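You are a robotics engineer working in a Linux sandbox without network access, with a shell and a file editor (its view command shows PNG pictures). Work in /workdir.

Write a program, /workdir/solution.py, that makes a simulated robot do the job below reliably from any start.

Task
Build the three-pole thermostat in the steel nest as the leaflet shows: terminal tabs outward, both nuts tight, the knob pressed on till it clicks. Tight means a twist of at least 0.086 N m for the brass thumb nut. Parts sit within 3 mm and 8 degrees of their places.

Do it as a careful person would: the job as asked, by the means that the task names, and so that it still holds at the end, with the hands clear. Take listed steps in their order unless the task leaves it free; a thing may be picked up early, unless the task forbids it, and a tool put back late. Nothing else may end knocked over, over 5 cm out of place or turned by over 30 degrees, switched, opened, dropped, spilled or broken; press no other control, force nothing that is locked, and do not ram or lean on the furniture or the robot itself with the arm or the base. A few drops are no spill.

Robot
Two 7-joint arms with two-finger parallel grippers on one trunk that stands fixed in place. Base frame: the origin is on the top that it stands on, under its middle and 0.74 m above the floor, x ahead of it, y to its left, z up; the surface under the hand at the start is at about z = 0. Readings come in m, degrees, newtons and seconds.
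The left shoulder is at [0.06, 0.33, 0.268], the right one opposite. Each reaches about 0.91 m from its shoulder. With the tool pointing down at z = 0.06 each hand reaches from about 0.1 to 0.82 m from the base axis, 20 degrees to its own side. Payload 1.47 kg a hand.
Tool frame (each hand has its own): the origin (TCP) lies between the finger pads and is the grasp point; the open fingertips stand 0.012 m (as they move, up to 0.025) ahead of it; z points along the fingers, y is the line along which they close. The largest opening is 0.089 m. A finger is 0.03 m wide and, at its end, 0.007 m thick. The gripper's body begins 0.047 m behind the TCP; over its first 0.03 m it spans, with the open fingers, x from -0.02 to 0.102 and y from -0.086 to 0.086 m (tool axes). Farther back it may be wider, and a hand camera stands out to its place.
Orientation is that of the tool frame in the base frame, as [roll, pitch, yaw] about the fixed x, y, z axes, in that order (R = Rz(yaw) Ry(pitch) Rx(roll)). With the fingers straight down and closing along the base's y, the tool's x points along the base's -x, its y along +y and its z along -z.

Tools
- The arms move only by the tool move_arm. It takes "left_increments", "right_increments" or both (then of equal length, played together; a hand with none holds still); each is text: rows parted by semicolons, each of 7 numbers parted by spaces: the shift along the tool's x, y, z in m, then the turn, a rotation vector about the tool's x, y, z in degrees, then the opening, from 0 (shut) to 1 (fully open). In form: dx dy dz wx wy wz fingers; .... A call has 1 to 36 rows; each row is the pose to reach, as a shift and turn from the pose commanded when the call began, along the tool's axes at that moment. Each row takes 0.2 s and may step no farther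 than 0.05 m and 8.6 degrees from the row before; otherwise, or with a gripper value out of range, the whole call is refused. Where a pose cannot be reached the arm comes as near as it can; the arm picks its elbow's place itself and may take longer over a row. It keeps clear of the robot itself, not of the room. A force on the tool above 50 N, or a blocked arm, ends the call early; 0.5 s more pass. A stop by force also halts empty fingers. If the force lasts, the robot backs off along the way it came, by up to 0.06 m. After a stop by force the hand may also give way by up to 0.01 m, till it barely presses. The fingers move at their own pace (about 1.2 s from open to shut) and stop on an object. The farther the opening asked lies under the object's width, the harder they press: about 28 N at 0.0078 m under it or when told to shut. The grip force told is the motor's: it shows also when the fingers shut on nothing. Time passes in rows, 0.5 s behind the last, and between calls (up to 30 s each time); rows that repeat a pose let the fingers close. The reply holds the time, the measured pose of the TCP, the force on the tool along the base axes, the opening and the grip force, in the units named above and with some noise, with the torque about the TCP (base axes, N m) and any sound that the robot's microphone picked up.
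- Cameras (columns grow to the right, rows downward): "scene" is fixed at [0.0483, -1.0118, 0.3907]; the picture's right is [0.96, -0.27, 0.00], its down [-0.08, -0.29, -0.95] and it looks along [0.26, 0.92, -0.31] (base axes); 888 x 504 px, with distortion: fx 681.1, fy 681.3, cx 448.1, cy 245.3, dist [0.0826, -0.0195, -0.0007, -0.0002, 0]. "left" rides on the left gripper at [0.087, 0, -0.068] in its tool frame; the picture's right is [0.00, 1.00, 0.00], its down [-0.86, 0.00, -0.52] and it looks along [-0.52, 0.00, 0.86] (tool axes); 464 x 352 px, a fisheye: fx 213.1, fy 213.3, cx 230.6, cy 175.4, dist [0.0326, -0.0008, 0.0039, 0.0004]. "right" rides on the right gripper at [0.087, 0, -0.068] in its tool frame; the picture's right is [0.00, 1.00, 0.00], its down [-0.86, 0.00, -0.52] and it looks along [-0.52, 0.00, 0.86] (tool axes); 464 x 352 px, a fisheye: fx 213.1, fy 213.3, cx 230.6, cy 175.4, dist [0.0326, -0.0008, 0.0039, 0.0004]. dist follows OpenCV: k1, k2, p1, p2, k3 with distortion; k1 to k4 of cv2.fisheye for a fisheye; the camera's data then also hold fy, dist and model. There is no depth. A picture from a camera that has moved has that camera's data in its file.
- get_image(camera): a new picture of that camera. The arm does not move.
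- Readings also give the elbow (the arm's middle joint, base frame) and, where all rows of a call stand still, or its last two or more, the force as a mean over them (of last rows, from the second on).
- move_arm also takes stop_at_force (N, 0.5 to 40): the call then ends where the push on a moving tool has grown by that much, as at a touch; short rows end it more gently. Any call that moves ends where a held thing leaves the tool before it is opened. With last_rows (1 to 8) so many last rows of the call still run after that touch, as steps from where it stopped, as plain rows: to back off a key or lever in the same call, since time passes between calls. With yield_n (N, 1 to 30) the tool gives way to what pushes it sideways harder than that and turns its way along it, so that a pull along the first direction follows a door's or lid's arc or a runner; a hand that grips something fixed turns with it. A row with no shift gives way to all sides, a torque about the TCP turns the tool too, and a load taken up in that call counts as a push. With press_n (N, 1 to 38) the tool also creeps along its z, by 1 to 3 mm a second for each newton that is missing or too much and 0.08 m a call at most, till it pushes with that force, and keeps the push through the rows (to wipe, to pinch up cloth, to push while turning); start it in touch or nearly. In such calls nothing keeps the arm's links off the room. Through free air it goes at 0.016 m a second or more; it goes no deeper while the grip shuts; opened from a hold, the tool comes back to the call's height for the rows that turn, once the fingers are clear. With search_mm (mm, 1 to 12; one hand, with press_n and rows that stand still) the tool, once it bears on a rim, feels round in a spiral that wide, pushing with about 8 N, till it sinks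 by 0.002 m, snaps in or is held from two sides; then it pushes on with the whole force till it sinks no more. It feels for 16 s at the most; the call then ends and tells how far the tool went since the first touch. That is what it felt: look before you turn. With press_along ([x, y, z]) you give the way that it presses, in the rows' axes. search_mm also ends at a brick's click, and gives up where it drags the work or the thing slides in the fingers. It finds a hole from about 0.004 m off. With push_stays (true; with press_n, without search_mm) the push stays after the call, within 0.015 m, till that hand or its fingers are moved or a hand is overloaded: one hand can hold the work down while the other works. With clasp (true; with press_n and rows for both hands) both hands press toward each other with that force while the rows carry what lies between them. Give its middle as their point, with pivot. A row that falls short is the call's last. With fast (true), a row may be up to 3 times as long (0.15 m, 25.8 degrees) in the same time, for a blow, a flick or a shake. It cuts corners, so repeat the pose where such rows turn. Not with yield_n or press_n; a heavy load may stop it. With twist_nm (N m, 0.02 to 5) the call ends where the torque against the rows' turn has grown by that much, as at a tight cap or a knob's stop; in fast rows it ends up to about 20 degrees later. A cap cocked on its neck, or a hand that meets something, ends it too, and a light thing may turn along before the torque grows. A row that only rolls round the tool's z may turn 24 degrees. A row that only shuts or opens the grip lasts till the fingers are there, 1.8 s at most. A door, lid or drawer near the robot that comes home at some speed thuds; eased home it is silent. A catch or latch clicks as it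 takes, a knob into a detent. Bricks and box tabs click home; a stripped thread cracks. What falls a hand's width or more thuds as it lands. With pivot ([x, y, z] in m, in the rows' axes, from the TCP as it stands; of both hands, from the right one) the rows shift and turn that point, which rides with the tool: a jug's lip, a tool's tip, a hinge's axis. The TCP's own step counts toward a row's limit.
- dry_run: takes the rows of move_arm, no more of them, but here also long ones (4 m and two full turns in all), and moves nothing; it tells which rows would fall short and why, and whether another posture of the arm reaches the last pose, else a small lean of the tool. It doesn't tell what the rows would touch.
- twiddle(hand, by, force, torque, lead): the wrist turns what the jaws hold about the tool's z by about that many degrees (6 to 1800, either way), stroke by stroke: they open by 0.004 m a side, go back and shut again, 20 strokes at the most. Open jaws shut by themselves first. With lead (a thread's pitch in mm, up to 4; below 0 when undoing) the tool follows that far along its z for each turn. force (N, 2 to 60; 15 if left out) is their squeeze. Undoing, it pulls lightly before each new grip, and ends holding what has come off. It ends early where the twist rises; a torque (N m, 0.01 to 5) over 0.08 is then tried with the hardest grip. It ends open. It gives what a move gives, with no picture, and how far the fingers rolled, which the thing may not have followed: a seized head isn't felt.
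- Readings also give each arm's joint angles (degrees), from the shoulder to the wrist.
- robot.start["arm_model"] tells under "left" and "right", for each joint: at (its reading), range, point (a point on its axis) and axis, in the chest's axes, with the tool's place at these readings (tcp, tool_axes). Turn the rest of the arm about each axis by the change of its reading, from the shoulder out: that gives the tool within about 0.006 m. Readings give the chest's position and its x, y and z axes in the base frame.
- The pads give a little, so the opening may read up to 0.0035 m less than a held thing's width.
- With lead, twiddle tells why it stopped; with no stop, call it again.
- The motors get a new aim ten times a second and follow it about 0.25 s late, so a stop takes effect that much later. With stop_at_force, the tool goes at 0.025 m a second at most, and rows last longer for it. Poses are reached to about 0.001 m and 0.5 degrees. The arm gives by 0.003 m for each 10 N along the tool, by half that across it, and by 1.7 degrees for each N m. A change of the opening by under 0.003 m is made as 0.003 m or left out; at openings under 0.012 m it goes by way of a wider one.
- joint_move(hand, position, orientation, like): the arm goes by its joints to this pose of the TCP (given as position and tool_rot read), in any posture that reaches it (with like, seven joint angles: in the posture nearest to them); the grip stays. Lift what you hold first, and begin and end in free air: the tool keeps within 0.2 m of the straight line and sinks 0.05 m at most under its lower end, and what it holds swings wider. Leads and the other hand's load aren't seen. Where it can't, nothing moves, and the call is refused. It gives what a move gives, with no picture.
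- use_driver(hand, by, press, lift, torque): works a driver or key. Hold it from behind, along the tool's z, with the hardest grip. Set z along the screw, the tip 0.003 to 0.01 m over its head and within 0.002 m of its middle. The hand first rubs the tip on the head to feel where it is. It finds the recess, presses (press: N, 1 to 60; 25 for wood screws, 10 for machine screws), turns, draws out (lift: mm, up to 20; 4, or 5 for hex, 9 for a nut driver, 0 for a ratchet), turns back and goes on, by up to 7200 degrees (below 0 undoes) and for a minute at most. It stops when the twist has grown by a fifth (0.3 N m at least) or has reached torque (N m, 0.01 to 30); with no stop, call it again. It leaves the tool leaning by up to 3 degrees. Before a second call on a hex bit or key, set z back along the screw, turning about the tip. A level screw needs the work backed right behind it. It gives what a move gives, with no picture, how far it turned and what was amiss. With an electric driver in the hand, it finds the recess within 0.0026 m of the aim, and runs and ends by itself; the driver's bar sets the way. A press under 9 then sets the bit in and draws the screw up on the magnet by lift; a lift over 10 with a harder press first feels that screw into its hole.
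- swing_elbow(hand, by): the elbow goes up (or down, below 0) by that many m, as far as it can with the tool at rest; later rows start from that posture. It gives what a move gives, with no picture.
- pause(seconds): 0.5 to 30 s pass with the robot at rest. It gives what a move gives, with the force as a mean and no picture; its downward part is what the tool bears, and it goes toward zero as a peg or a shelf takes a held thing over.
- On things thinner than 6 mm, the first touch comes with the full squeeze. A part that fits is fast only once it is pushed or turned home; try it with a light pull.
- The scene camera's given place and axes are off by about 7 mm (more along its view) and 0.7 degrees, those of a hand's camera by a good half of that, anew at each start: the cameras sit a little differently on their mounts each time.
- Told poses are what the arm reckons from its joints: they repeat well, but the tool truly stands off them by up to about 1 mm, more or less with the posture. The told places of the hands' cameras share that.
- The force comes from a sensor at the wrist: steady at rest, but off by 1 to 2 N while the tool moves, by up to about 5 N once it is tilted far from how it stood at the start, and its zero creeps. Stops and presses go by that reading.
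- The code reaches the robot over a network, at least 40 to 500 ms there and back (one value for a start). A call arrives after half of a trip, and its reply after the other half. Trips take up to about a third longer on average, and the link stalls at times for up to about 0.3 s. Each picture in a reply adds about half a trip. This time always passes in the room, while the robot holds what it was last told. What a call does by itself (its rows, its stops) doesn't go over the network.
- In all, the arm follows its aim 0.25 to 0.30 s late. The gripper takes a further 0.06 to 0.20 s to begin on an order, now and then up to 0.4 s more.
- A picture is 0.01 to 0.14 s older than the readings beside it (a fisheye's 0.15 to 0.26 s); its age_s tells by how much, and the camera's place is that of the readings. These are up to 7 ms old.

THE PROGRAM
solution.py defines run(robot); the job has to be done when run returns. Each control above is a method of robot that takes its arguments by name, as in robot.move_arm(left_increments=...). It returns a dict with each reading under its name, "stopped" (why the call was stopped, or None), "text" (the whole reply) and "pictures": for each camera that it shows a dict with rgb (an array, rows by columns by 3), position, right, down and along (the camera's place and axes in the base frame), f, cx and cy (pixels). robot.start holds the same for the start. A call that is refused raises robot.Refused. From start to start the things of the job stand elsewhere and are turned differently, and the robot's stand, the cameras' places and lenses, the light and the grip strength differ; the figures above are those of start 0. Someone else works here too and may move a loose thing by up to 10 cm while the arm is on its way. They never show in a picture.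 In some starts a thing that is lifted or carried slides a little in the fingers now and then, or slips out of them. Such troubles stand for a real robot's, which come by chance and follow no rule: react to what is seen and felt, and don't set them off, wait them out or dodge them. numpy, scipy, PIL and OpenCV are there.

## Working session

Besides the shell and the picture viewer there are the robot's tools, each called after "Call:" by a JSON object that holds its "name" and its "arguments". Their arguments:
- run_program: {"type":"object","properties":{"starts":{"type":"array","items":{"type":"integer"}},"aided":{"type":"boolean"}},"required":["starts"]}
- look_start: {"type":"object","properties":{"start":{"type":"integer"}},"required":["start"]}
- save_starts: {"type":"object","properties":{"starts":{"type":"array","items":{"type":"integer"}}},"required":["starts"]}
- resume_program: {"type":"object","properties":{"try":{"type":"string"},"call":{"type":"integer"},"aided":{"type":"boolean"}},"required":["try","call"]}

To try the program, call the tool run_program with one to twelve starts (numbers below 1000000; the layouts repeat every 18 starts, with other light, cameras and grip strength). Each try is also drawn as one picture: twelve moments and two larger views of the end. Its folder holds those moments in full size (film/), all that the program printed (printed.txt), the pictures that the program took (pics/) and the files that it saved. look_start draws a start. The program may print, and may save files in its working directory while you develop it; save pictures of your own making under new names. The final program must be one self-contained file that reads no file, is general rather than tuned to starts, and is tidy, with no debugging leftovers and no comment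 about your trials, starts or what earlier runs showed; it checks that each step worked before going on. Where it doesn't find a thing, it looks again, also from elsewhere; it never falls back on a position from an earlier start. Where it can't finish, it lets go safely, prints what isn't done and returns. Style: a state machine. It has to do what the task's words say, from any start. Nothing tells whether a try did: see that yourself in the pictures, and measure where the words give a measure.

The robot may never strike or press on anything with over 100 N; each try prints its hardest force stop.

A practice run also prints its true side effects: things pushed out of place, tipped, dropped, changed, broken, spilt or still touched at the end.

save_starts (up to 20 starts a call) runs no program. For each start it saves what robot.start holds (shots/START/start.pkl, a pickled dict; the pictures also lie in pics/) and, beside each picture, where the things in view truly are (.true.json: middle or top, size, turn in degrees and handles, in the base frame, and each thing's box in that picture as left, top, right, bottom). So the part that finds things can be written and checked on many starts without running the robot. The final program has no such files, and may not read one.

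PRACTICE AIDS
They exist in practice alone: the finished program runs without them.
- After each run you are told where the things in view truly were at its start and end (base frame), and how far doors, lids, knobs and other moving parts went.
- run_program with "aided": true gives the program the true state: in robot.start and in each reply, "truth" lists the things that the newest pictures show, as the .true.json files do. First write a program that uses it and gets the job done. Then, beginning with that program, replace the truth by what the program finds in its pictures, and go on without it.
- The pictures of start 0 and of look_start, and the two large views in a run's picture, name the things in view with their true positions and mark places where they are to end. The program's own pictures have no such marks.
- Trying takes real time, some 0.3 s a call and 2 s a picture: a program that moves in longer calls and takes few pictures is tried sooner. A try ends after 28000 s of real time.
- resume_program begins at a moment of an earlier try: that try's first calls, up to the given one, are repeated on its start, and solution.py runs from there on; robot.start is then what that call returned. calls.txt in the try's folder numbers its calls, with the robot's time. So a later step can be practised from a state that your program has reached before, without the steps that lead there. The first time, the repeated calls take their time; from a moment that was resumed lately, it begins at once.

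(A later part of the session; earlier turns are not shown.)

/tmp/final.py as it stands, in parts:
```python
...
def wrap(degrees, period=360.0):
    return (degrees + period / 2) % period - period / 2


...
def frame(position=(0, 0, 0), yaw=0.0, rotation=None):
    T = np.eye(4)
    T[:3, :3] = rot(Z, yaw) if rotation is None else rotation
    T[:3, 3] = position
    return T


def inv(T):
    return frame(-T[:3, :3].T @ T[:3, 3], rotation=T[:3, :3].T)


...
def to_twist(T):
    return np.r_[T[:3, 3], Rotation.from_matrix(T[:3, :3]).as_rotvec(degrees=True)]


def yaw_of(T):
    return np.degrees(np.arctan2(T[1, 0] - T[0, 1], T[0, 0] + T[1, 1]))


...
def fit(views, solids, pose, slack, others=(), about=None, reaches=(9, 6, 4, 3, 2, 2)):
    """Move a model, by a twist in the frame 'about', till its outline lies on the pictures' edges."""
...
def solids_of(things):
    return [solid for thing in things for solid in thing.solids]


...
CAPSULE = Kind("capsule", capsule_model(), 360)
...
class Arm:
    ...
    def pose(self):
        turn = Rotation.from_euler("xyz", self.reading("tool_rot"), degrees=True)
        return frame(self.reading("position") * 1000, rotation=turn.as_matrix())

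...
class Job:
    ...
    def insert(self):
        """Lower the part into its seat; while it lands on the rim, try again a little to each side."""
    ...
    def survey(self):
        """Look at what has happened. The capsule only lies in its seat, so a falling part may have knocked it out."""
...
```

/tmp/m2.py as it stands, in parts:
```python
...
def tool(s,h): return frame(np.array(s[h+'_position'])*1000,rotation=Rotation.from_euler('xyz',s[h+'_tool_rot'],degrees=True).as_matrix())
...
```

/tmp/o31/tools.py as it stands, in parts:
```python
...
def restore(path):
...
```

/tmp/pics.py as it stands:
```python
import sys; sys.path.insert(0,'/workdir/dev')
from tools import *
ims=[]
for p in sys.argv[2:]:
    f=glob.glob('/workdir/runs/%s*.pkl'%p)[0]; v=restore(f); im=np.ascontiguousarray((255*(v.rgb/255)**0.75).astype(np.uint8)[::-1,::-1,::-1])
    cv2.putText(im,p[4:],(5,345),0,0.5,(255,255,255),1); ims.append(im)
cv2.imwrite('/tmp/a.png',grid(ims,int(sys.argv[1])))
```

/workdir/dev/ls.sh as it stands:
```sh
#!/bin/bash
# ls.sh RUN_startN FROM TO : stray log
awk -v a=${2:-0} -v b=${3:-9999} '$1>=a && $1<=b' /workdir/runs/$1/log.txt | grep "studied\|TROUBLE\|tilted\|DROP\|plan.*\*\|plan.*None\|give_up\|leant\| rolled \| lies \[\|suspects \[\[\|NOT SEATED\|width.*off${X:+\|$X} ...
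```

Call:
{"name": "run_program", "arguments": {"starts": [0,2,6,8,9,12,14,15,16,17], "aided": true}}

```text
start 0: the program ran to its end; ended at 2210 s after 768 calls; force stops 0; side effects: none; picture: runs/048_start0/film.png
truly, at the start (base frame, m): ceramic switch body middle [0.222, 0.233, 0.036], turned -124.0 degrees; brass terminal middle [0.195, 0.076, 0.013], turned -107.0 degrees; brass terminal middle [0.185, 0.032, 0.013], turned -102.0 degrees; brass terminal middle [0.176, -0.011, 0.013], turned -97.0 degrees; brass terminal middle [0.24, 0.065, 0.013], turned -107.0 degrees; brass terminal middle [0.23, 0.022, 0.013], turned -102.0 degrees; brass terminal middle [0.221, -0.021, 0.013], turned -97.0 degrees; contact bridge middle [0.404, 0.064, 0.02], turned -59.0 degrees; contact bridge middle [0.425, 0.025, 0.02], turned -63.0 degrees; contact bridge middle [0.445, -0.013, 0.02], turned -67.0 degrees; pusher yoke middle [0.222, -0.238, 0.005], turned 136.0 degrees; sensor capsule middle [0.492, -0.486, 0.008], turned -2.0 degrees; spindle bracket middle [0.331, -0.487, 0.016], turned -163.0 degrees; brass thumb nut middle [0.334, -0.254, 0.005], turned 84.0 degrees; brass thumb nut middle [0.395, -0.363, 0.005], turned 162.0 degrees; dial knob middle [0.413, -0.23, 0.01], turned 33.0 degrees
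truly, at the end (base frame, m): ceramic switch body middle [0.33, -0.15, 0.048], turned -90.0 degrees; brass terminal middle [0.307, -0.131, 0.029], turned -90.0 degrees; brass terminal middle [0.354, -0.131, 0.029], turned 87.0 degrees; brass terminal middle [0.306, -0.169, 0.029], turned -90.0 degrees; brass terminal middle [0.354, -0.15, 0.029], turned 90.0 degrees; brass terminal middle [0.354, -0.169, 0.029], turned 90.0 degrees; brass terminal middle [0.306, -0.15, 0.029], turned -90.0 degrees; contact bridge middle [0.33, -0.131, 0.035], turned -89.0 degrees; contact bridge middle [0.33, -0.169, 0.035], turned -90.0 degrees; contact bridge middle [0.33, -0.15, 0.036], turned -90.0 degrees; pusher yoke middle [0.33, -0.151, 0.055], turned 90.0 degrees; sensor capsule middle [0.332, -0.15, 0.064], turned -91.0 degrees; spindle bracket middle [0.33, -0.15, 0.084], turned -90.0 degrees; brass thumb nut middle [0.334, -0.254, 0.005], turned 84.0 degrees; brass thumb nut middle [0.395, -0.363, 0.005], turned 163.0 degrees; dial knob middle [0.413, -0.23, 0.01], turned 33.0 degrees
carry: let go on purpose
carry: let go on purpose
carry: let go on purpose
carry: let go on purpose
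carry: let go on purpose
carry: no free way for the right hand
carry: no free way for the right hand
carry: no free way for the right hand
carry: no free way for the right hand
carry: no free way for the right hand
carry: let go on purpose
The thermostat is built.

start 2: the program ran to its end; ended at 1779 s after 717 calls; force stops 0; side effects: none; picture: runs/048_start2/film.png
truly, at the start (base frame, m): ceramic switch body middle [0.266, 0.337, 0.036], turned 144.0 degrees; brass terminal middle [0.225, 0.053, 0.013], turned -89.0 degrees; brass terminal middle [0.229, 0.008, 0.013], turned -84.0 degrees; brass terminal middle [0.234, -0.036, 0.013], turned -79.0 degrees; brass terminal middle [0.271, 0.057, 0.013], turned -89.0 degrees; brass terminal middle [0.275, 0.013, 0.013], turned -84.0 degrees; brass terminal middle [0.279, -0.032, 0.013], turned -79.0 degrees; contact bridge middle [0.481, 0.132, 0.02], turned -74.0 degrees; contact bridge middle [0.491, 0.09, 0.02], turned -78.0 degrees; contact bridge middle [0.501, 0.047, 0.02], turned -82.0 degrees; pusher yoke middle [0.286, -0.297, 0.005], turned -143.0 degrees; sensor capsule middle [0.227, -0.144, 0.008], turned -88.0 degrees; spindle bracket middle [0.487, -0.315, 0.016], turned -40.0 degrees; brass thumb nut middle [0.436, -0.108, 0.005], turned 42.0 degrees; brass thumb nut middle [0.336, -0.18, 0.005], turned -59.0 degrees; dial knob middle [0.346, -0.414, 0.01], turned -52.0 degrees
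truly, at the end (base frame, m): ceramic switch body middle [0.38, -0.1, 0.048], turned 90.0 degrees; brass terminal middle [0.404, -0.119, 0.029], turned 89.0 degrees; brass terminal middle [0.356, -0.081, 0.029], turned -90.0 degrees; brass terminal middle [0.404, -0.081, 0.029], turned 90.0 degrees; brass terminal middle [0.356, -0.1, 0.029], turned -89.0 degrees; brass terminal middle [0.404, -0.1, 0.029], turned 90.0 degrees; brass terminal middle [0.357, -0.119, 0.029], turned -90.0 degrees; contact bridge middle [0.38, -0.1, 0.036], turned -90.0 degrees; contact bridge middle [0.38, -0.119, 0.035], turned -90.0 degrees; contact bridge middle [0.38, -0.081, 0.035], turned -87.0 degrees; pusher yoke middle [0.38, -0.1, 0.055], turned -91.0 degrees; sensor capsule middle [0.383, -0.1, 0.064], turned -89.0 degrees; spindle bracket middle [0.381, -0.099, 0.084], turned -90.0 degrees; brass thumb nut middle [0.494, -0.177, 0.005], turned 42.0 degrees; brass thumb nut middle [0.334, -0.182, 0.005], turned -56.0 degrees; dial knob middle [0.346, -0.414, 0.01], turned -52.0 degrees
carry: let go on purpose
carry: let go on purpose
set_down: the place for the body is not free
set_down: the place for the body is not free
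carry: let go on purpose
carry: let go on purpose
carry: let go on purpose
carry: let go on purpose
The thermostat is built.

start 6: the program ran to its end; ended at 1719 s after 712 calls; force stops 0; side effects: none; picture: runs/048_start6/film.png
truly, at the start (base frame, m): ceramic switch body middle [0.474, -0.125, 0.036], turned 63.0 degrees; brass terminal middle [0.227, 0.11, 0.013], turned -131.0 degrees; brass terminal middle [0.2, 0.075, 0.013], turned -126.0 degrees; brass terminal middle [0.174, 0.039, 0.013], turned -121.0 degrees; brass terminal middle [0.264, 0.083, 0.013], turned -131.0 degrees; brass terminal middle [0.237, 0.047, 0.013], turned -126.0 degrees; brass terminal middle [0.21, 0.012, 0.013], turned -121.0 degrees; contact bridge middle [0.4, 0.075, 0.02], turned -65.0 degrees; contact bridge middle [0.416, 0.034, 0.02], turned -69.0 degrees; contact bridge middle [0.432, -0.007, 0.02], turned -73.0 degrees; pusher yoke middle [0.527, -0.571, 0.005], turned 1.0 degrees; sensor capsule middle [0.503, -0.392, 0.008], turned -79.0 degrees; spindle bracket middle [0.173, -0.442, 0.016], turned 24.0 degrees; brass thumb nut middle [0.396, -0.264, 0.005], turned -45.0 degrees; brass thumb nut middle [0.293, -0.371, 0.005], turned -34.0 degrees; dial knob middle [0.34, -0.311, 0.01], turned 10.0 degrees
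truly, at the end (base frame, m): ceramic switch body middle [0.38, -0.15, 0.048], turned -90.0 degrees; brass terminal middle [0.356, -0.131, 0.029], turned -90.0 degrees; brass terminal middle [0.356, -0.15, 0.029], turned -90.0 degrees; brass terminal middle [0.404, -0.168, 0.029], turned 90.0 degrees; brass terminal middle [0.356, -0.169, 0.029], turned -90.0 degrees; contact bridge middle [0.38, -0.169, 0.035], turned -90.0 degrees; contact bridge middle [0.38, -0.15, 0.036], turned -90.0 degrees; contact bridge middle [0.38, -0.131, 0.035], turned -90.0 degrees; pusher yoke middle [0.379, -0.149, 0.055], turned 90.0 degrees; sensor capsule middle [0.381, -0.149, 0.064], turned -90.0 degrees; spindle bracket middle [0.38, -0.149, 0.084], turned 90.0 degrees; brass thumb nut middle [0.395, -0.261, 0.005], turned -31.0 degrees; brass thumb nut middle [0.293, -0.371, 0.005], turned -34.0 degrees; dial knob middle [0.31, -0.324, 0.01], turned 8.0 degrees
carry: let go on purpose
carry: let go on purpose
carry: let go on purpose
carry: let go on purpose
carry: let go on purpose
carry: let go on purpose
The thermostat is built.

start 8: the program ran to its end; ended at 2224 s after 889 calls; force stops 0; side effects: none; picture: runs/048_start8/film.png
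truly, at the start (base frame, m): ceramic switch body middle [0.251, 0.313, 0.036], turned 69.0 degrees; brass terminal middle [0.223, 0.186, 0.013], turned -94.0 degrees; brass terminal middle [0.223, 0.142, 0.013], turned -89.0 degrees; brass terminal middle [0.223, 0.098, 0.013], turned -84.0 degrees; brass terminal middle [0.269, 0.186, 0.013], turned -94.0 degrees; brass terminal middle [0.269, 0.142, 0.013], turned -89.0 degrees; brass terminal middle [0.269, 0.098, 0.013], turned -84.0 degrees; contact bridge middle [0.465, 0.111, 0.02], turned -97.0 degrees; contact bridge middle [0.457, 0.068, 0.02], turned -101.0 degrees; contact bridge middle [0.449, 0.025, 0.02], turned -105.0 degrees; pusher yoke middle [0.193, -0.062, 0.005], turned -11.0 degrees; sensor capsule middle [0.44, -0.123, 0.008], turned 165.0 degrees; spindle bracket middle [0.078, -0.126, 0.016], turned -127.0 degrees; brass thumb nut middle [0.381, -0.47, 0.005], turned -69.0 degrees; brass thumb nut middle [0.281, -0.355, 0.005], turned -170.0 degrees; dial knob middle [0.386, -0.304, 0.01], turned -157.0 degrees
truly, at the end (base frame, m): ceramic switch body middle [0.33, -0.1, 0.048], turned -90.0 degrees; brass terminal middle [0.354, -0.1, 0.029], turned 90.0 degrees; brass terminal middle [0.307, -0.081, 0.029], turned -90.0 degrees; brass terminal middle [0.354, -0.081, 0.029], turned 90.0 degrees; brass terminal middle [0.307, -0.099, 0.029], turned -90.0 degrees; brass terminal middle [0.355, -0.119, 0.029], turned 90.0 degrees; brass terminal middle [0.307, -0.118, 0.029], turned -90.0 degrees; contact bridge middle [0.331, -0.118, 0.035], turned -90.0 degrees; contact bridge middle [0.33, -0.08, 0.035], turned 90.0 degrees; contact bridge middle [0.331, -0.1, 0.036], turned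 -90.0 degrees; pusher yoke middle [0.33, -0.099, 0.055], turned -90.0 degrees; sensor capsule middle [0.332, -0.099, 0.064], turned -91.0 degrees; spindle bracket middle [0.331, -0.099, 0.084], turned 90.0 degrees; brass thumb nut middle [0.381, -0.47, 0.005], turned -69.0 degrees; brass thumb nut middle [0.281, -0.355, 0.005], turned -170.0 degrees; dial knob middle [0.386, -0.304, 0.01], turned -157.0 degrees
carry: let go on purpose
carry: let go on purpose
carry: let go on purpose
carry: let go on purpose
carry: let go on purpose
carry: let go on purpose
The thermostat is built.

start 9: the program ran to its end; ended at 1925 s after 764 calls; force stops 0; side effects: none; picture: runs/048_start9/film.png
truly, at the start (base frame, m): ceramic switch body middle [0.327, 0.418, 0.036], turned -55.0 degrees; brass terminal middle [0.261, 0.274, 0.013], turned -101.0 degrees; brass terminal middle [0.255, 0.23, 0.013], turned -96.0 degrees; brass terminal middle [0.25, 0.186, 0.013], turned -91.0 degrees; brass terminal middle [0.306, 0.268, 0.013], turned -101.0 degrees; brass terminal middle [0.301, 0.224, 0.013], turned -96.0 degrees; brass terminal middle [0.295, 0.18, 0.013], turned -91.0 degrees; contact bridge middle [0.582, 0.242, 0.02], turned -95.0 degrees; contact bridge middle [0.576, 0.199, 0.02], turned -99.0 degrees; contact bridge middle [0.57, 0.155, 0.02], turned -103.0 degrees; pusher yoke middle [0.258, 0.014, 0.005], turned 126.0 degrees; sensor capsule middle [0.35, -0.15, 0.008], turned -137.0 degrees; spindle bracket middle [0.521, -0.143, 0.016], turned 34.0 degrees; brass thumb nut middle [0.254, -0.341, 0.005], turned -17.0 degrees; brass thumb nut middle [0.442, -0.271, 0.005], turned 130.0 degrees; dial knob middle [0.377,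 0.092, 0.01], turned 179.0 degrees
truly, at the end (base frame, m): ceramic switch body middle [0.38, 0.0, 0.048], turned -90.0 degrees; brass terminal middle [0.404, -0.019, 0.029], turned 91.0 degrees; brass terminal middle [0.356, -0.019, 0.029], turned -90.0 degrees; brass terminal middle [0.356, 0.0, 0.029], turned -90.0 degrees; brass terminal middle [0.356, 0.019, 0.029], turned -90.0 degrees; contact bridge middle [0.38, 0.019, 0.036], turned -90.0 degrees; contact bridge middle [0.38, -0.019, 0.036], turned -90.0 degrees; contact bridge middle [0.38, 0.0, 0.036], turned -91.0 degrees; pusher yoke middle [0.38, -0.001, 0.056], turned 90.0 degrees; sensor capsule middle [0.414, 0.011, 0.038], turned -30.0 degrees; spindle bracket middle [0.467, 0.062, 0.011], turned -80.0 degrees; brass thumb nut middle [0.254, -0.341, 0.005], turned -17.0 degrees; brass thumb nut middle [0.442, -0.271, 0.005], turned 130.0 degrees; dial knob middle [0.366, 0.088, 0.01], turned -158.0 degrees; terminal tray middle [0.278, 0.227, 0.007], turned -97.0 degrees
carry: let go on purpose
carry: let go on purpose
carry: let go on purpose
carry: let go on purpose
carry: let go on purpose
carry: no free way for the left hand
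carry: no free way for the left hand
carry: let go on purpose
Not done: capsule, bracket

start 12: the program ran to its end; ended at 1790 s after 779 calls; force stops 0; side effects: none; picture: runs/048_start12/film.png
truly, at the start (base frame, m): ceramic switch body middle [0.472, 0.012, 0.036], turned 59.0 degrees; brass terminal middle [0.141, 0.13, 0.013], turned -93.0 degrees; brass terminal middle [0.142, 0.086, 0.013], turned -88.0 degrees; brass terminal middle [0.143, 0.041, 0.013], turned -83.0 degrees; brass terminal middle [0.187, 0.131, 0.013], turned -93.0 degrees; brass terminal middle [0.188, 0.087, 0.013], turned -88.0 degrees; brass terminal middle [0.189, 0.042, 0.013], turned -83.0 degrees; contact bridge middle [0.313, 0.258, 0.02], turned -67.0 degrees; contact bridge middle [0.328, 0.217, 0.02], turned -71.0 degrees; contact bridge middle [0.343, 0.176, 0.02], turned -75.0 degrees; pusher yoke middle [0.419, -0.237, 0.005], turned -173.0 degrees; sensor capsule middle [0.452, -0.126, 0.008], turned -87.0 degrees; spindle bracket middle [0.25, -0.301, 0.016], turned 156.0 degrees; brass thumb nut middle [0.299, -0.134, 0.005], turned 139.0 degrees; brass thumb nut middle [0.062, -0.155, 0.005], turned -123.0 degrees; dial knob middle [0.23, -0.216, 0.01], turned -100.0 degrees
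truly, at the end (base frame, m): ceramic switch body middle [0.33, -0.05, 0.048], turned 90.0 degrees; brass terminal middle [0.354, -0.069, 0.029], turned 90.0 degrees; brass terminal middle [0.354, -0.05, 0.029], turned 90.0 degrees; contact bridge middle [0.33, -0.049, 0.036], turned -90.0 degrees; contact bridge middle [0.33, -0.068, 0.035], turned -90.0 degrees; pusher yoke middle [0.33, -0.049, 0.055], turned -90.0 degrees; sensor capsule middle [0.333, -0.048, 0.064], turned -72.0 degrees; spindle bracket middle [0.331, -0.049, 0.084], turned -90.0 degrees; brass thumb nut middle [0.299, -0.134, 0.005], turned 139.0 degrees; dial knob middle [0.23, -0.216, 0.01], turned -100.0 degrees
carry: let go on purpose
carry: let go on purpose
carry: stopped in row 4 (right hand): the held thing left the tool; the commanded pose is now the measured one
carry: stopped in row 9 (right hand): the held thing left the tool; the commanded pose is now the measured one
approach: the right hand does not get there
carry: let go on purpose
carry: let go on purpose
carry: let go on purpose
carry: let go on purpose
carry: stopped in row 6 (right hand): the held thing left the tool; the commanded pose is now the measured one
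The thermostat is built.

start 14: the program ran to its end; ended at 2327 s after 910 calls; force stops 1, the hardest at 50 N; side effects: none; picture: runs/048_start14/film.png
truly, at the start (base frame, m): ceramic switch body middle [0.09, 0.184, 0.036], turned -30.0 degrees; brass terminal middle [0.224, 0.181, 0.013], turned -94.0 degrees; brass terminal middle [0.224, 0.136, 0.013], turned -89.0 degrees; brass terminal middle [0.224, 0.092, 0.013], turned -84.0 degrees; brass terminal middle [0.27, 0.181, 0.013], turned -94.0 degrees; brass terminal middle [0.27, 0.136, 0.013], turned -89.0 degrees; brass terminal middle [0.27, 0.092, 0.013], turned -84.0 degrees; contact bridge middle [0.397, 0.219, 0.02], turned -86.0 degrees; contact bridge middle [0.397, 0.175, 0.02], turned -90.0 degrees; contact bridge middle [0.398, 0.131, 0.02], turned -94.0 degrees; pusher yoke middle [0.254, -0.484, 0.005], turned -19.0 degrees; sensor capsule middle [0.166, -0.19, 0.008], turned 50.0 degrees; spindle bracket middle [0.385, -0.046, 0.016], turned -18.0 degrees; brass thumb nut middle [0.337, -0.219, 0.005], turned 100.0 degrees; brass thumb nut middle [0.359, -0.288, 0.005], turned 46.0 degrees; dial knob middle [0.464, -0.458, 0.01], turned -122.0 degrees
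truly, at the end (base frame, m): ceramic switch body middle [0.28, -0.05, 0.048], turned 90.0 degrees; brass terminal middle [0.256, -0.051, 0.029], turned -90.0 degrees; brass terminal middle [0.256, -0.07, 0.029], turned -90.0 degrees; brass terminal middle [0.303, -0.05, 0.029], turned 90.0 degrees; brass terminal middle [0.256, -0.031, 0.029], turned -90.0 degrees; brass terminal middle [0.303, -0.031, 0.029], turned 90.0 degrees; contact bridge middle [0.28, -0.069, 0.036], turned -90.0 degrees; contact bridge middle [0.279, -0.05, 0.036], turned -90.0 degrees; contact bridge middle [0.28, -0.031, 0.036], turned 90.0 degrees; pusher yoke middle [0.279, -0.05, 0.056], turned 90.0 degrees; sensor capsule middle [0.322, -0.057, 0.035], turned -90.0 degrees; spindle bracket middle [0.385, -0.029, 0.011], turned 109.0 degrees; brass thumb nut middle [0.337, -0.219, 0.005], turned 100.0 degrees; brass thumb nut middle [0.359, -0.288, 0.005], turned 46.0 degrees; dial knob middle [0.464, -0.458, 0.01], turned -122.0 degrees
carry: let go on purpose
carry: let go on purpose
recover: stopped in row 3 (left hand): the held thing left the tool; the commanded pose is now the measured one
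carry: stopped in row 6 (right hand): the held thing left the tool; the commanded pose is now the measured one
carry: stopped in row 7 (right hand): the held thing left the tool; the commanded pose is now the measured one
carry: let go on purpose
carry: let go on purpose
approach: no free way for the left hand
carry: let go on purpose
Not done: capsule, bracket

start 15: the program ran to its end; ended at 2724 s after 998 calls; force stops 0; side effects: none; picture: runs/048_start15/film.png
truly, at the start (base frame, m): ceramic switch body middle [0.322, 0.293, 0.036], turned 26.0 degrees; brass terminal middle [0.271, 0.147, 0.013], turned -112.0 degrees; brass terminal middle [0.257, 0.105, 0.013], turned -107.0 degrees; brass terminal middle [0.243, 0.063, 0.013], turned -102.0 degrees; brass terminal middle [0.315, 0.133, 0.013], turned -112.0 degrees; brass terminal middle [0.301, 0.091, 0.013], turned -107.0 degrees; brass terminal middle [0.287, 0.049, 0.013], turned -102.0 degrees; contact bridge middle [0.465, 0.037, 0.02], turned -99.0 degrees; contact bridge middle [0.456, -0.006, 0.02], turned -103.0 degrees; contact bridge middle [0.447, -0.049, 0.02], turned -107.0 degrees; pusher yoke middle [0.365, -0.39, 0.005], turned -10.0 degrees; sensor capsule middle [0.345, -0.277, 0.008], turned -85.0 degrees; spindle bracket middle [0.483, -0.29, 0.016], turned -131.0 degrees; brass thumb nut middle [0.514, -0.58, 0.005], turned -120.0 degrees; brass thumb nut middle [0.592, -0.391, 0.005], turned -170.0 degrees; dial knob middle [0.29, -0.47, 0.01], turned 30.0 degrees
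truly, at the end (base frame, m): ceramic switch body middle [0.38, -0.15, 0.048], turned -90.0 degrees; brass terminal middle [0.357, -0.149, 0.029], turned -90.0 degrees; brass terminal middle [0.404, -0.168, 0.029], turned 90.0 degrees; brass terminal middle [0.404, -0.149, 0.029], turned 90.0 degrees; brass terminal middle [0.356, -0.131, 0.029], turned -90.0 degrees; brass terminal middle [0.404, -0.13, 0.029], turned 90.0 degrees; brass terminal middle [0.356, -0.169, 0.029], turned -90.0 degrees; contact bridge middle [0.381, -0.131, 0.035], turned -91.0 degrees; contact bridge middle [0.38, -0.15, 0.036], turned -90.0 degrees; contact bridge middle [0.381, -0.169, 0.035], turned -89.0 degrees; pusher yoke middle [0.38, -0.15, 0.055], turned 89.0 degrees; sensor capsule middle [0.383, -0.15, 0.064], turned -94.0 degrees; spindle bracket middle [0.381, -0.15, 0.084], turned -90.0 degrees; brass thumb nut middle [0.514, -0.58, 0.005], turned -120.0 degrees; brass thumb nut middle [0.592, -0.391, 0.005], turned -170.0 degrees; dial knob middle [0.29, -0.47, 0.01], turned 30.0 degrees
carry: let go on purpose
carry: let go on purpose
carry: let go on purpose
carry: let go on purpose
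carry: let go on purpose
carry: let go on purpose
carry: stopped in row 5 (right hand): the held thing left the tool; the commanded pose is now the measured one
carry: stopped in row 5 (right hand): the held thing left the tool; the commanded pose is now the measured one
set_down: the place for the bracket is not free
set_down: the place for the bracket is not free
set_down: the place for the bracket is not free
set_down: the place for the bracket is not free
set_down: the place for the bracket is not free
The thermostat is built.

start 16: the program ran to its end; ended at 1864 s after 724 calls; force stops 0; side effects: none; picture: runs/048_start16/film.png
truly, at the start (base frame, m): ceramic switch body middle [0.391, 0.348, 0.036], turned 74.0 degrees; brass terminal middle [0.304, 0.177, 0.013], turned -92.0 degrees; brass terminal middle [0.306, 0.132, 0.013], turned -87.0 degrees; brass terminal middle [0.308, 0.088, 0.013], turned -82.0 degrees; brass terminal middle [0.35, 0.178, 0.013], turned -92.0 degrees; brass terminal middle [0.352, 0.134, 0.013], turned -87.0 degrees; brass terminal middle [0.354, 0.09, 0.013], turned -82.0 degrees; contact bridge middle [0.489, 0.131, 0.02], turned -81.0 degrees; contact bridge middle [0.494, 0.087, 0.02], turned -85.0 degrees; contact bridge middle [0.499, 0.043, 0.02], turned -89.0 degrees; pusher yoke middle [0.189, -0.028, 0.005], turned -1.0 degrees; sensor capsule middle [0.627, -0.371, 0.008], turned 48.0 degrees; spindle bracket middle [0.246, -0.317, 0.016], turned 118.0 degrees; brass thumb nut middle [0.483, -0.21, 0.005], turned -40.0 degrees; brass thumb nut middle [0.404, -0.436, 0.005], turned -168.0 degrees; dial knob middle [0.507, -0.267, 0.01], turned -89.0 degrees
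truly, at the end (base frame, m): ceramic switch body middle [0.38, -0.05, 0.048], turned 90.0 degrees; brass terminal middle [0.356, -0.05, 0.029], turned -90.0 degrees; brass terminal middle [0.356, -0.031, 0.029], turned -90.0 degrees; brass terminal middle [0.404, -0.031, 0.029], turned 90.0 degrees; brass terminal middle [0.404, -0.05, 0.029], turned 89.0 degrees; brass terminal middle [0.404, -0.07, 0.029], turned 90.0 degrees; brass terminal middle [0.356, -0.069, 0.029], turned -89.0 degrees; contact bridge middle [0.38, -0.069, 0.035], turned -90.0 degrees; contact bridge middle [0.38, -0.05, 0.036], turned -92.0 degrees; contact bridge middle [0.38, -0.031, 0.035], turned -90.0 degrees; pusher yoke middle [0.38, -0.05, 0.055], turned 90.0 degrees; sensor capsule middle [0.382, -0.05, 0.064], turned -91.0 degrees; spindle bracket middle [0.38, -0.05, 0.084], turned 90.0 degrees; brass thumb nut middle [0.439, -0.221, 0.007], turned 172.0 degrees; brass thumb nut middle [0.404, -0.436, 0.005], turned -168.0 degrees; dial knob middle [0.508, -0.267, 0.01], turned -89.0 degrees
carry: let go on purpose
carry: let go on purpose
carry: let go on purpose
carry: let go on purpose
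carry: let go on purpose
carry: let go on purpose
The thermostat is built.

start 17: the program ran to its end; ended at 2409 s after 870 calls; force stops 0; side effects: none; picture: runs/048_start17/film.png
truly, at the start (base frame, m): ceramic switch body middle [0.388, 0.384, 0.036], turned 136.0 degrees; brass terminal middle [0.204, 0.105, 0.013], turned -108.0 degrees; brass terminal middle [0.193, 0.062, 0.013], turned -103.0 degrees; brass terminal middle [0.182, 0.019, 0.013], turned -98.0 degrees; brass terminal middle [0.249, 0.094, 0.013], turned -108.0 degrees; brass terminal middle [0.238, 0.051, 0.013], turned -103.0 degrees; brass terminal middle [0.227, 0.008, 0.013], turned -98.0 degrees; contact bridge middle [0.413, 0.186, 0.02], turned -62.0 degrees; contact bridge middle [0.432, 0.146, 0.02], turned -66.0 degrees; contact bridge middle [0.45, 0.106, 0.02], turned -70.0 degrees; pusher yoke middle [0.45, -0.448, 0.005], turned 131.0 degrees; sensor capsule middle [0.391, -0.294, 0.008], turned -91.0 degrees; spindle bracket middle [0.27, -0.292, 0.016], turned 26.0 degrees; brass thumb nut middle [0.271, -0.187, 0.005], turned -109.0 degrees; brass thumb nut middle [0.373, -0.164, 0.005], turned 69.0 degrees; dial knob middle [0.537, -0.066, 0.01], turned 7.0 degrees
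truly, at the end (base frame, m): ceramic switch body middle [0.38, -0.05, 0.048], turned 90.0 degrees; brass terminal middle [0.405, -0.069, 0.029], turned 90.0 degrees; brass terminal middle [0.405, -0.031, 0.029], turned 90.0 degrees; brass terminal middle [0.405, -0.05, 0.029], turned 90.0 degrees; brass terminal middle [0.357, -0.031, 0.029], turned -89.0 degrees; brass terminal middle [0.356, -0.05, 0.029], turned -89.0 degrees; brass terminal middle [0.356, -0.069, 0.029], turned -90.0 degrees; contact bridge middle [0.381, -0.03, 0.035], turned 90.0 degrees; contact bridge middle [0.381, -0.049, 0.036], turned -90.0 degrees; contact bridge middle [0.381, -0.069, 0.035], turned -90.0 degrees; pusher yoke middle [0.38, -0.049, 0.055], turned -90.0 degrees; sensor capsule middle [0.382, -0.049, 0.064], turned -90.0 degrees; spindle bracket middle [0.381, -0.05, 0.084], turned 90.0 degrees; brass thumb nut middle [0.271, -0.187, 0.005], turned -109.0 degrees; brass thumb nut middle [0.373, -0.164, 0.005], turned 69.0 degrees; dial knob middle [0.537, -0.066, 0.01], turned 7.0 degrees
carry: let go on purpose
carry: let go on purpose
carry: let go on purpose
carry: let go on purpose
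carry: let go on purpose
carry: let go on purpose
The thermostat is built.
```

```bash
cd /workdir/dev; for s in 9 14; do echo "--- $s"; n=$(grep DROPPING /workdir/runs/048_start$s/log.txt | tail -1 | awk '{print $1}'); X="give_up\|stopped.*50\|above 50" W=135 ./ls.sh 048_start$s $n | grep -v "0\.[0-2][0-9])'" | head -24; done; grep -n "F \[[^]]*[ \[-][2-9][0-9]\.[0-9]" /workdir/runs/048_start14/log.txt | head -3 | cut -c1-260; grep "force stop\|50 N\|force on the tool" /workdir/runs/048_start14/log.txt | grep -v "changed by as much" | cut -c1-280 | head -3
```

```text
--- 9
609 DROPPING bracket 52 100 [415.9 62.32 125.89]
611 TROUBLE let go on purpose
615 true tilted [('yoke', [380, -1, 56], 180), ('caps', [414, 11, 38], 49), ('brac', [467, 62, 11], 127)]
619 suspects [[468.0, 57.0, -1.0], [362.0, -45.0, 29.0]]
641 studied [468.22 57.15 -1. ] 3 ('brac(454,60,-79|0.88)', 127.0, ([460.41, 60.9 , 16.2 ]))
644 suspects [[404.0, 11.0, 29.0]]
652 studied [404.47 11.04 28.92] 3 ('caps(408,9,-18|0.31)', 24.0, ([411.41, 8.57, 32.87]))
654 suspects [[366.0, 83.0, -1.0]]
666 studied [366.44 83.21 -1. ] 3 ('brac(349,64,50|0.36)', 144.0, ([347.45, 60.02, 40.08]))
669 suspects [[331.0, 6.0, 7.0]]
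758 == give_up capsule
758 give_up capsule {'recover': 1, 'survey': 1, 'choose': 22, 'search': 17, 'inspect': 5}
--- 14
772 DROPPING bracket 35 95.97 [335.57 -46.7 121.98]
774 TROUBLE let go on purpose
778 true tilted [('yoke', [279, -50, 56], 180), ('caps', [322, -57, 35], 43), ('brac', [385, -29, 11], 127)]
781 suspects [[352.0, -62.0, -1.0]]
797 studied [352.47 -62.21 -1. ] 3 ('brac(373,-33,110|0.81)', 127.0, ([378.39, -31.39, 15.36]))
800 suspects [[234.0, -75.0, 3.0]]
842 suspects [[260.0, -122.0, -1.0]]
905 == give_up capsule
905 give_up capsule {'recover': 1, 'survey': 1, 'choose': 20, 'search': 17, 'inspect': 3}
 302  785.1       ~ move_arm {} z 61.6 F [-0.1, 0.2, -0.2] w 19.3 ['stopped in row 1 (right hand): the force on the tool passed its limit at 50 N (the readings are from after the stop); the commanded pose is now the me']
```

```bash
cd /workdir/dev; n=$(grep "no free way" /workdir/runs/048_start0/log.txt | head -1 | awk '{print $1}'); X="route" W=150 ./ls.sh 048_start0 $((n-12)) $((n+28)); echo; n=$(grep "not free" /workdir/runs/048_start15/log.txt | head -1 | awk '{print $1}'); X="move_arm {'stop_at_force': [56]" W=150 ./ls.sh 048_start15 $((n-16)) $((n+45)) | sed 's/\["stopped.*//' | head -32
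```

```text
619 route right [ 283. -322. 76.] [ 294. -308. 76.] [ -0. -14. 0. 158. 8. 55. 14.]
621 studied [ 269.68 -299.17 -1. ] 3 ('brac(278,-291,-79|0.89)', 125.0, ([ 272.27, -292.26, 17.27]))
621 plan right brac*(278,-291,-79|0.89) (86.0, 0, 0.0, 0.0) 88.90 cost 194.09 None [ 490.27 -477.83 16.33 7.06 -79.1 -150.97] leans -0.00 70.00
621 route right [ 294. -308. 76.] [ 272. -292. 74.] [ 62. -71. -67. 172. -65. 74. -135.]
626 lies [-2.32 -1.17 -0. 0. -0. -0.59] 0.76 135
630 width 85.90 tool off [-0.15 -0.2 -0.03 0. -0.1 -0.03]
630 TROUBLE no free way for the right hand
631 TROUBLE no free way for the right hand
632 TROUBLE no free way for the right hand
633 TROUBLE no free way for the right hand
634 TROUBLE no free way for the right hand
638 route right [ 276. -292. 111.] [ 296. -276. 116.] [ 20. -19. -1. 155. -8. 64. -16.]
644 true tilted [('brac', [272, -293, 11], 127)]
644 route right [ 296. -276. 116.] [ 281. -318. 77.] [-11. -29. -1. 172. 25. 48. 50.]
649 route right [ 281. -318. 77.] [ 301. -301. 77.] [ 1. -13. -0. 157. 9. 55. 15.]
651 studied [ 276.09 -292.39 0. ] 3 ('brac(284,-291,-81|0.81)', 128.0, ([ 277.87, -291.78, 16.27]))
651 plan right brac*(284,-291,-81|0.81) (86.0, 0, 0.0, 0.0) 88.90 cost 229.02 None [ 490.37 -479.14 19.59 9.43 -113.93 -129.87] leans 10.00 55.00
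651 route right [ 301. -301. 77.] [ 277. -292. 75.] [ 73. -63. -71. 164. -56. 76. -135.]
655 lies [-0.52 0.02 -0. -0. 0. 0.28] 0.82 153

879 studied [ 504.13 -271.76 0. ] 3 ('brac(502,-271,174|0.77)', 151.0, ([ 505.6 , -271.61, 22.11]))
879 plan right brac*(502,-271,174|0.77) (39.6, 0, 0.0, 0.0) 48.60 cost 192.31 None [ 504.89 -264.19 42.33 58.5 -64.61 68.93] leans -0.00 70.00
883 lies [-0.18 0.32 0. 0. 0. -0.36] 0.99 179
887 width 40.00 tool off [-0.2 0.43 0.12 -0.1 0. 0.09]
892 ~ move_arm {'stop_at_force': 6} z 83.5 F [0.3, 0.0, 0.0] w 40.5 
893 ~ move_arm {'stop_at_force': 5} z 83.4 F [0.3, 0.1, 0.3] w 40.5 
893 TROUBLE the place for the bracket is not free
899 ~ move_arm {'stop_at_force': 6} z 83.6 F [0.5, -0.2, 0.0] w 40.5 
900 ~ move_arm {'stop_at_force': 5} z 83.4 F [0.6, -0.2, -0.1] w 40.5 
900 TROUBLE the place for the bracket is not free
911 ~ move_arm {'stop_at_force': 6} z 83.9 F [-0.1, 0.6, 0.3] w 40.5 
912 ~ move_arm {'stop_at_force': 5} z 83.9 F [0.2, 0.8, 0.1] w 40.5 
912 TROUBLE the place for the bracket is not free
918 ~ move_arm {'stop_at_force': 6} z 83.6 F [0.4, 0.2, 0.4] w 40.5 
919 ~ move_arm {'stop_at_force': 5} z 83.6 F [0.7, 0.5, 0.4] w 40.5 
919 TROUBLE the place for the bracket is not free
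925 ~ move_arm {'stop_at_force': 6} z 83.6 F [0.1, 0.4, 0.2] w 40.5 
926 ~ move_arm {'stop_at_force': 5} z 83.6 F [0.0, 0.6, 0.0] w 40.5 
926 TROUBLE the place for the bracket is not free
928 ~ move_arm {'stop_at_force': 6} z 83.6 F [0.2, 0.2, 0.1] w 40.5 
929 ~ move_arm {'stop_at_force': 5} z 83.6 F [0.2, 0.4, -0.1] w 40.5 
937 true tilted [('brac', [298, -298, 15], 150)]
```

```bash
cd /workdir/dev; export OMP_NUM_THREADS=1; grep "picture" /workdir/runs/048_start9/log.txt | awk '$1>=611 && $1<=653 {print $1,$4}' | tr '\n' ' '; echo; grep "picture" /workdir/runs/048_start14/log.txt | awk '$1>=774 && $1<=812 {print $1,$4}' | tr '\n' ' '; echo; awk '$1>=292 && $1<=304' /workdir/runs/048_start14/log.txt | cut -c1-190 | grep -v " q \["
```

```text
615 092_survey 619 093_search 621 094_inspect 624 095_inspect 629 096_inspect 632 097_inspect 637 098_inspect 641 099_inspect 644 100_search 646 101_inspect 649 102_inspect 652 103_inspect 
778 106_survey 781 107_search 786 108_inspect 791 109_inspect 797 110_inspect 800 111_search 803 112_inspect 808 113_inspect 
 292  768.8 == align terminal 5
 293  768.8       picture 038_align wall 1145 cpu 211
 293  768.8 true load off [-1.33  0.15  0.13] yaw 0.00 h 18.00
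 293  768.8 held [-0.08  0.06 -0.39 -0.01  0.3   0.04] 0.74 20
 293  768.8 register [-1.07 -1.42  0.37 -0.18 -0.03 -0.12] 0.92 583 base [-0.04  0.02  0.01 -0.   -0.   -0.2 ] 0.91 230
 293  768.8 correction [ 1.08 -0.87 19.06 -0.25  0.01  0.13]
 293  768.8 == insert terminal 5
 295  774.3       ~ move_arm {'stop_at_force': 6} z 64.7 F [0.2, 0.2, 0.5] w 10.1 ["stopped in row 11 (right hand): the force on the tool changed by as much as was asked; the commanded pose 
 296  775.9       ~ move_arm {'press_n': 8} z 64.3 F [0.4, -1.1, 6.1] w 10.1 []
 297  777.1 touch [0. 3.] lift 0.2: 7.1 6.7 7.7 off [0.07 3.  ] F [ 0.   0.3 -0.6]
 299  781.5       ~ move_arm {'stop_at_force': 6} z 61.8 F [0.0, 0.1, 0.3] w 10.1 ["stopped in row 10 (right hand): the force on the tool changed by as much as was asked; the commanded pose 
 300  783.1       ~ move_arm {'press_n': 8} z 60.8 F [-2.3, -0.2, 6.7] w 10.1 []
 301  784.3 touch [0. 0.] lift 6.0: 4.5 3.5 4.3 off [-0.21  0.  ] F [-0.2  0.5 -0.5]
 301  784.3 == release terminal 5
 302  785.1       ~ move_arm {} z 61.6 F [-0.1, 0.2, -0.2] w 19.3 ['stopped in row 1 (right hand): the force on the tool passed its limit at 50 N (the readings are from after the stop); the 
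 303  786.6 == check terminal 5
 304  786.6       picture 039_check wall 1163 cpu 212
 304  786.6 register [-1.27 -1.36  0.46 -0.23 -0.11 -0.03] 0.90 580 base [ 0.04 -0.13  0.02 -0.   -0.    0.14] 0.89 198
 304  786.6 seated [-0.07 -0.06  0.16  0.05 -0.11 -1.27] 0.87 39
 304  786.6 == go_on terminal 5
 304  786.6 DONE terminal 5 {'choose': 1, 'approach': 1, 'grasp': 1, 'carry': 1, 'align': 1, 'insert': 1, 'release': 1, 'check': 1, 'go_on': 1}
 304  786.6 == choose terminal 6
 304  786.6 yell(398,176,91|0.75) blue(242,145,91|0.92) knob(463,-457,0|0.82) caps(166,-192,49|0.85) nut(362,-288,-0|0.98) nut(340,-219,0|0.97) brac(387,-45,162|1.00) brid(399,131,-93|0.87) 
 304  786.6 == approach terminal 6
 304  786.6 plan right term(224,188,-95|0.88) (10, 12.5, 0.0, 0.0) 24 cost 65.33 0 [262.12 -50.19  19.95   0.01  -0.01 -89.91] leans 0.00 -0.00
 304  786.6 route right [300. -52. 124.] [224. 188.  76.] [ 71.  25.   1. 110.  -1.  45. -12.]
```

```bash
cd /workdir/runs; for f in $(grep -l "passed its limit" 0[3-4]*/log.txt); do awk -v f=${f%/log.txt} '/==/{s=$4" "$5" "$6} /passed its limit/{match($0,/limit at [0-9]+ N/); print f,$1,s,substr($0,RSTART,RLENGTH)}' $f; done | head -30; echo; cat 0[34]*/log.txt | grep -c "== release terminal [56]"; cat 04*/log.txt | grep -A3 "touch \[" | awk '/touch \[/{t=$0} /== release terminal [56]/{print t}' | sed 's/.*lift [^:]*: //' | awk '{printf "%.0f\n",$2}' | sort -n | uniq -c | tr '\n' ';'; cd /workdir/dev; python /tmp/pics.py 3 048_start9/101 048_start9/102 048_start9/103 048_start14/106 048_start14/107 048_start14/111
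```

```text
040_start205 303 release bridge 3 limit at 50 N
048_start14 302 release terminal 5 limit at 50 N

148
      2 2;     11 3;     55 4;     46 5;      6 6;
```

View /tmp/a.png

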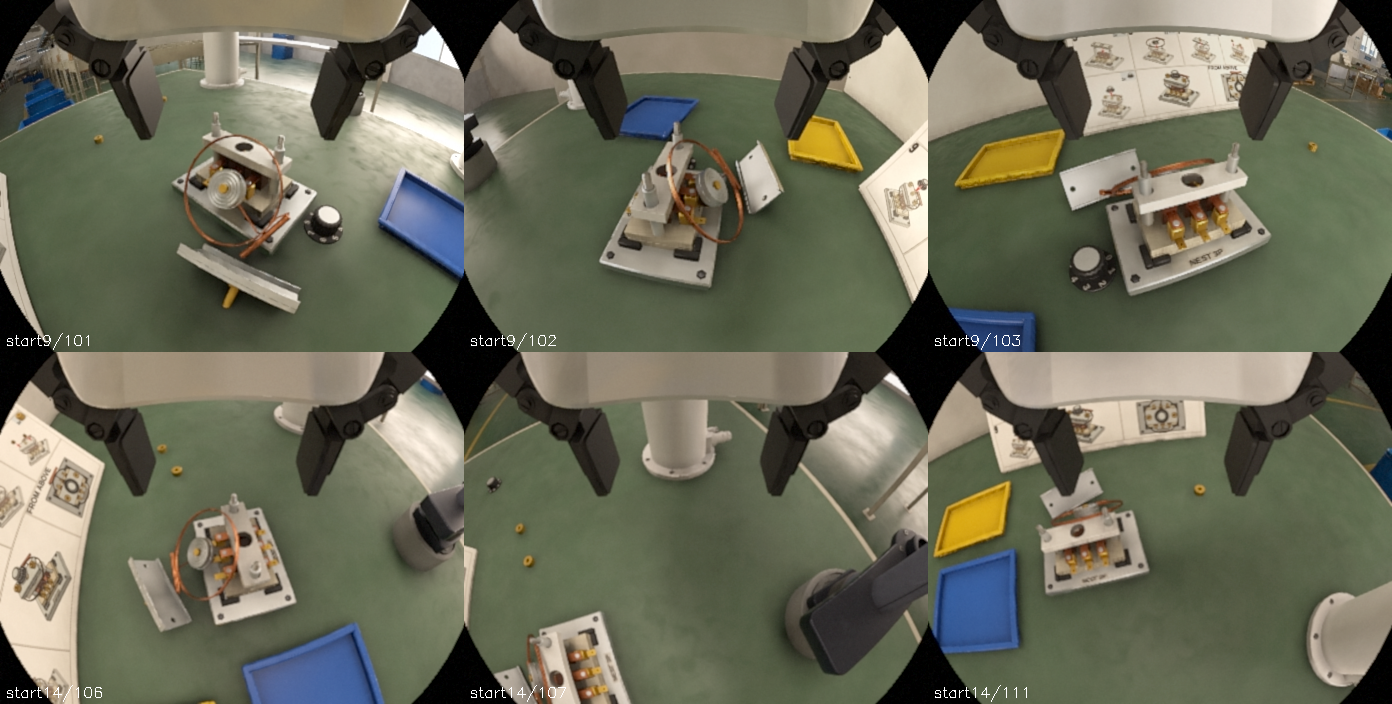

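```bash
cd /workdir/dev; export OMP_NUM_THREADS=1; cat > /tmp/t4.py <<'E'
import sys; sys.path.insert(0,'/workdir/dev')
from tools import *
from multiprocessing import Pool
def work(f):
    v=restore(f)
    if v.assembly[-1].kind is not CAPSULE: return
    last,others=v.assembly[-1],solids_of(v.assembly[:-1])
    T=[t for t in v.truth if t['name'].endswith('capsule')]
    tr=T and (round(np.linalg.norm(np.array(T[0]['centre'])*1000-last.middle)),round(wrap(T[0]['yaw']-yaw_of(last.pose))),T[0].get('tilt',0))
    F=[fit([v],last.kind.solids,last.pose@frame(yaw=t),(2,2,1,1,1,2),others) for t in range(-24,25,6)]
    b=max(F,key=lambda f:f.quality)
    return '%s d%d true %s q0 %.2f n%d best %.2f yaw %.0f'%(f[14:-11].replace('_start',':'),np.linalg.norm((v.tool[:3,3]-last.place)[:2]),tr,F[4].quality,F[4].count,b.quality,to_twist(inv(last.pose)@b.pose)[5])
with Pool(2) as p: R=[r for r in p.map(work,sorted(glob.glob('/workdir/runs/04[678]_start*/*survey.pkl'))) if r]
R.sort(key=lambda r:int(r.split()[1][1:]))
print('\n'.join(R[:48]))
E
python /tmp/t4.py
```

```text
046:13/113 d0 true (18, -10, 41) q0 0.25 n101 best 0.28 yaw 1
046:1/115 d1 true (18, -5, 47) q0 0.13 n50 best 0.26 yaw -10
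047:1/083 d1 true (34, -29, 47) q0 0.19 n74 best 0.27 yaw 24
048:8/115 d8 true (52, 26, 40) q0 0.23 n95 best 0.29 yaw 23
048:12/085 d9 true (19, -2, 43) q0 0.29 n120 best 0.33 yaw 24
047:5/081 d12 true (33, -17, 51) q0 0.22 n83 best 0.31 yaw -19
047:4/093 d13 true (76, 4, 25) q0 0.21 n76 best 0.22 yaw -18
048:14/106 d14 true (50, 0, 43) q0 0.21 n75 best 0.22 yaw 3
048:12/104 d15 true (3, 18, 0) q0 0.75 n309 best 0.90 yaw 19
046:11/081 d17 true (41, -6, 55) q0 0.20 n74 best 0.21 yaw 25
047:10/099 d17 true (48, 47, 46) q0 0.18 n65 best 0.26 yaw 1
046:10/123 d18 true (28, -24, 54) q0 0.13 n51 best 0.16 yaw 21
048:16/084 d18 true (57, 1, 41) q0 0.13 n54 best 0.18 yaw 24
048:2/082 d22 true (73, -55, 26) q0 0.22 n79 best 0.22 yaw 23
048:6/086 d25 true (77, 5, 25) q0 0.17 n68 best 0.22 yaw -11
046:0/103 d31 true (35, 7, 49) q0 0.27 n97 best 0.30 yaw -20
048:9/092 d31 true (43, 60, 49) q0 0.24 n100 best 0.29 yaw -16
047:0/072 d35 true (4, -15, 0) q0 0.77 n292 best 0.81 yaw -15
046:3/086 d37 true (71, -4, 26) q0 0.16 n71 best 0.19 yaw -9
048:17/125 d45 true (2, 1, 0) q0 0.91 n335 best 0.94 yaw 2
047:1/107 d49 true (17, -1, 60) q0 0.15 n65 best 0.19 yaw -5
048:0/097 d61 true (2, 0, 0) q0 0.85 n385 best 0.87 yaw -0
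047:7/073 d65 true (1, -1, 0) q0 0.91 n297 best 0.91 yaw -0
047:10/090 d76 true (2, -1, 0) q0 0.91 n298 best 0.91 yaw -0
048:8/105 d76 true (2, 0, 0) q0 0.88 n332 best 0.88 yaw -0
046:3/075 d78 true (1, 0, 0) q0 0.87 n266 best 0.88 yaw -0
047:4/114 d93 true (3, -1, 0) q0 0.85 n331 best 0.87 yaw -1
048:9/086 d96 true (2, 0, 0) q0 0.87 n203 best 0.88 yaw 1
046:11/120 d99 true (1, -1, 0) q0 0.87 n320 best 0.88 yaw -1
047:5/079 d101 true (2, 1, 0) q0 0.90 n214 best 0.90 yaw -1
046:3/095 d105 true (2, 0, 0) q0 0.92 n308 best 0.92 yaw -0
047:0/070 d110 true (2, -1, 0) q0 0.91 n243 best 0.91 yaw -1
048:0/083 d110 true (2, 0, 0) q0 0.85 n308 best 0.86 yaw 0
046:0/100 d111 true (2, 0, 0) q0 0.82 n291 best 0.82 yaw -0
048:6/083 d113 true (3, 1, 0) q0 0.78 n266 best 0.81 yaw 2
046:13/111 d123 true (1, 1, 0) q0 0.90 n294 best 0.92 yaw 0
048:15/075 d148 true (3, -3, 0) q0 0.93 n168 best 0.93 yaw -3
048:15/077 d157 true (3, -3, 0) q0 0.92 n132 best 0.97 yaw -4
048:12/110 d161 true (3, 18, 0) q0 0.70 n90 best 0.94 yaw 21
048:17/119 d169 true (2, 1, 0) q0 0.78 n84 best 0.89 yaw 18
046:3/083 d171 true (1, 0, 0) q0 0.97 n57 best 0.97 yaw -12
046:3/084 d171 true (1, 0, 0) q0 0.97 n57 best 0.97 yaw -12
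048:16/078 d186 true (2, -1, 0) q0 0.89 n77 best 0.91 yaw -6
046:10/112 d187 true (2, -1, 0) q0 0.89 n92 best 0.91 yaw 12
047:10/097 d187 true (2, -1, 0) q0 0.91 n87 best 0.91 yaw -0
047:13/081 d189 true (1, 0, 0) q0 0.97 n35 best 0.97 yaw -18
048:2/080 d189 true (1, 0, 0) q0 0.93 n128 best 0.94 yaw -2
047:13/075 d192 true (1, 0, 0) q0 0.87 n116 best 0.87 yaw 0
```

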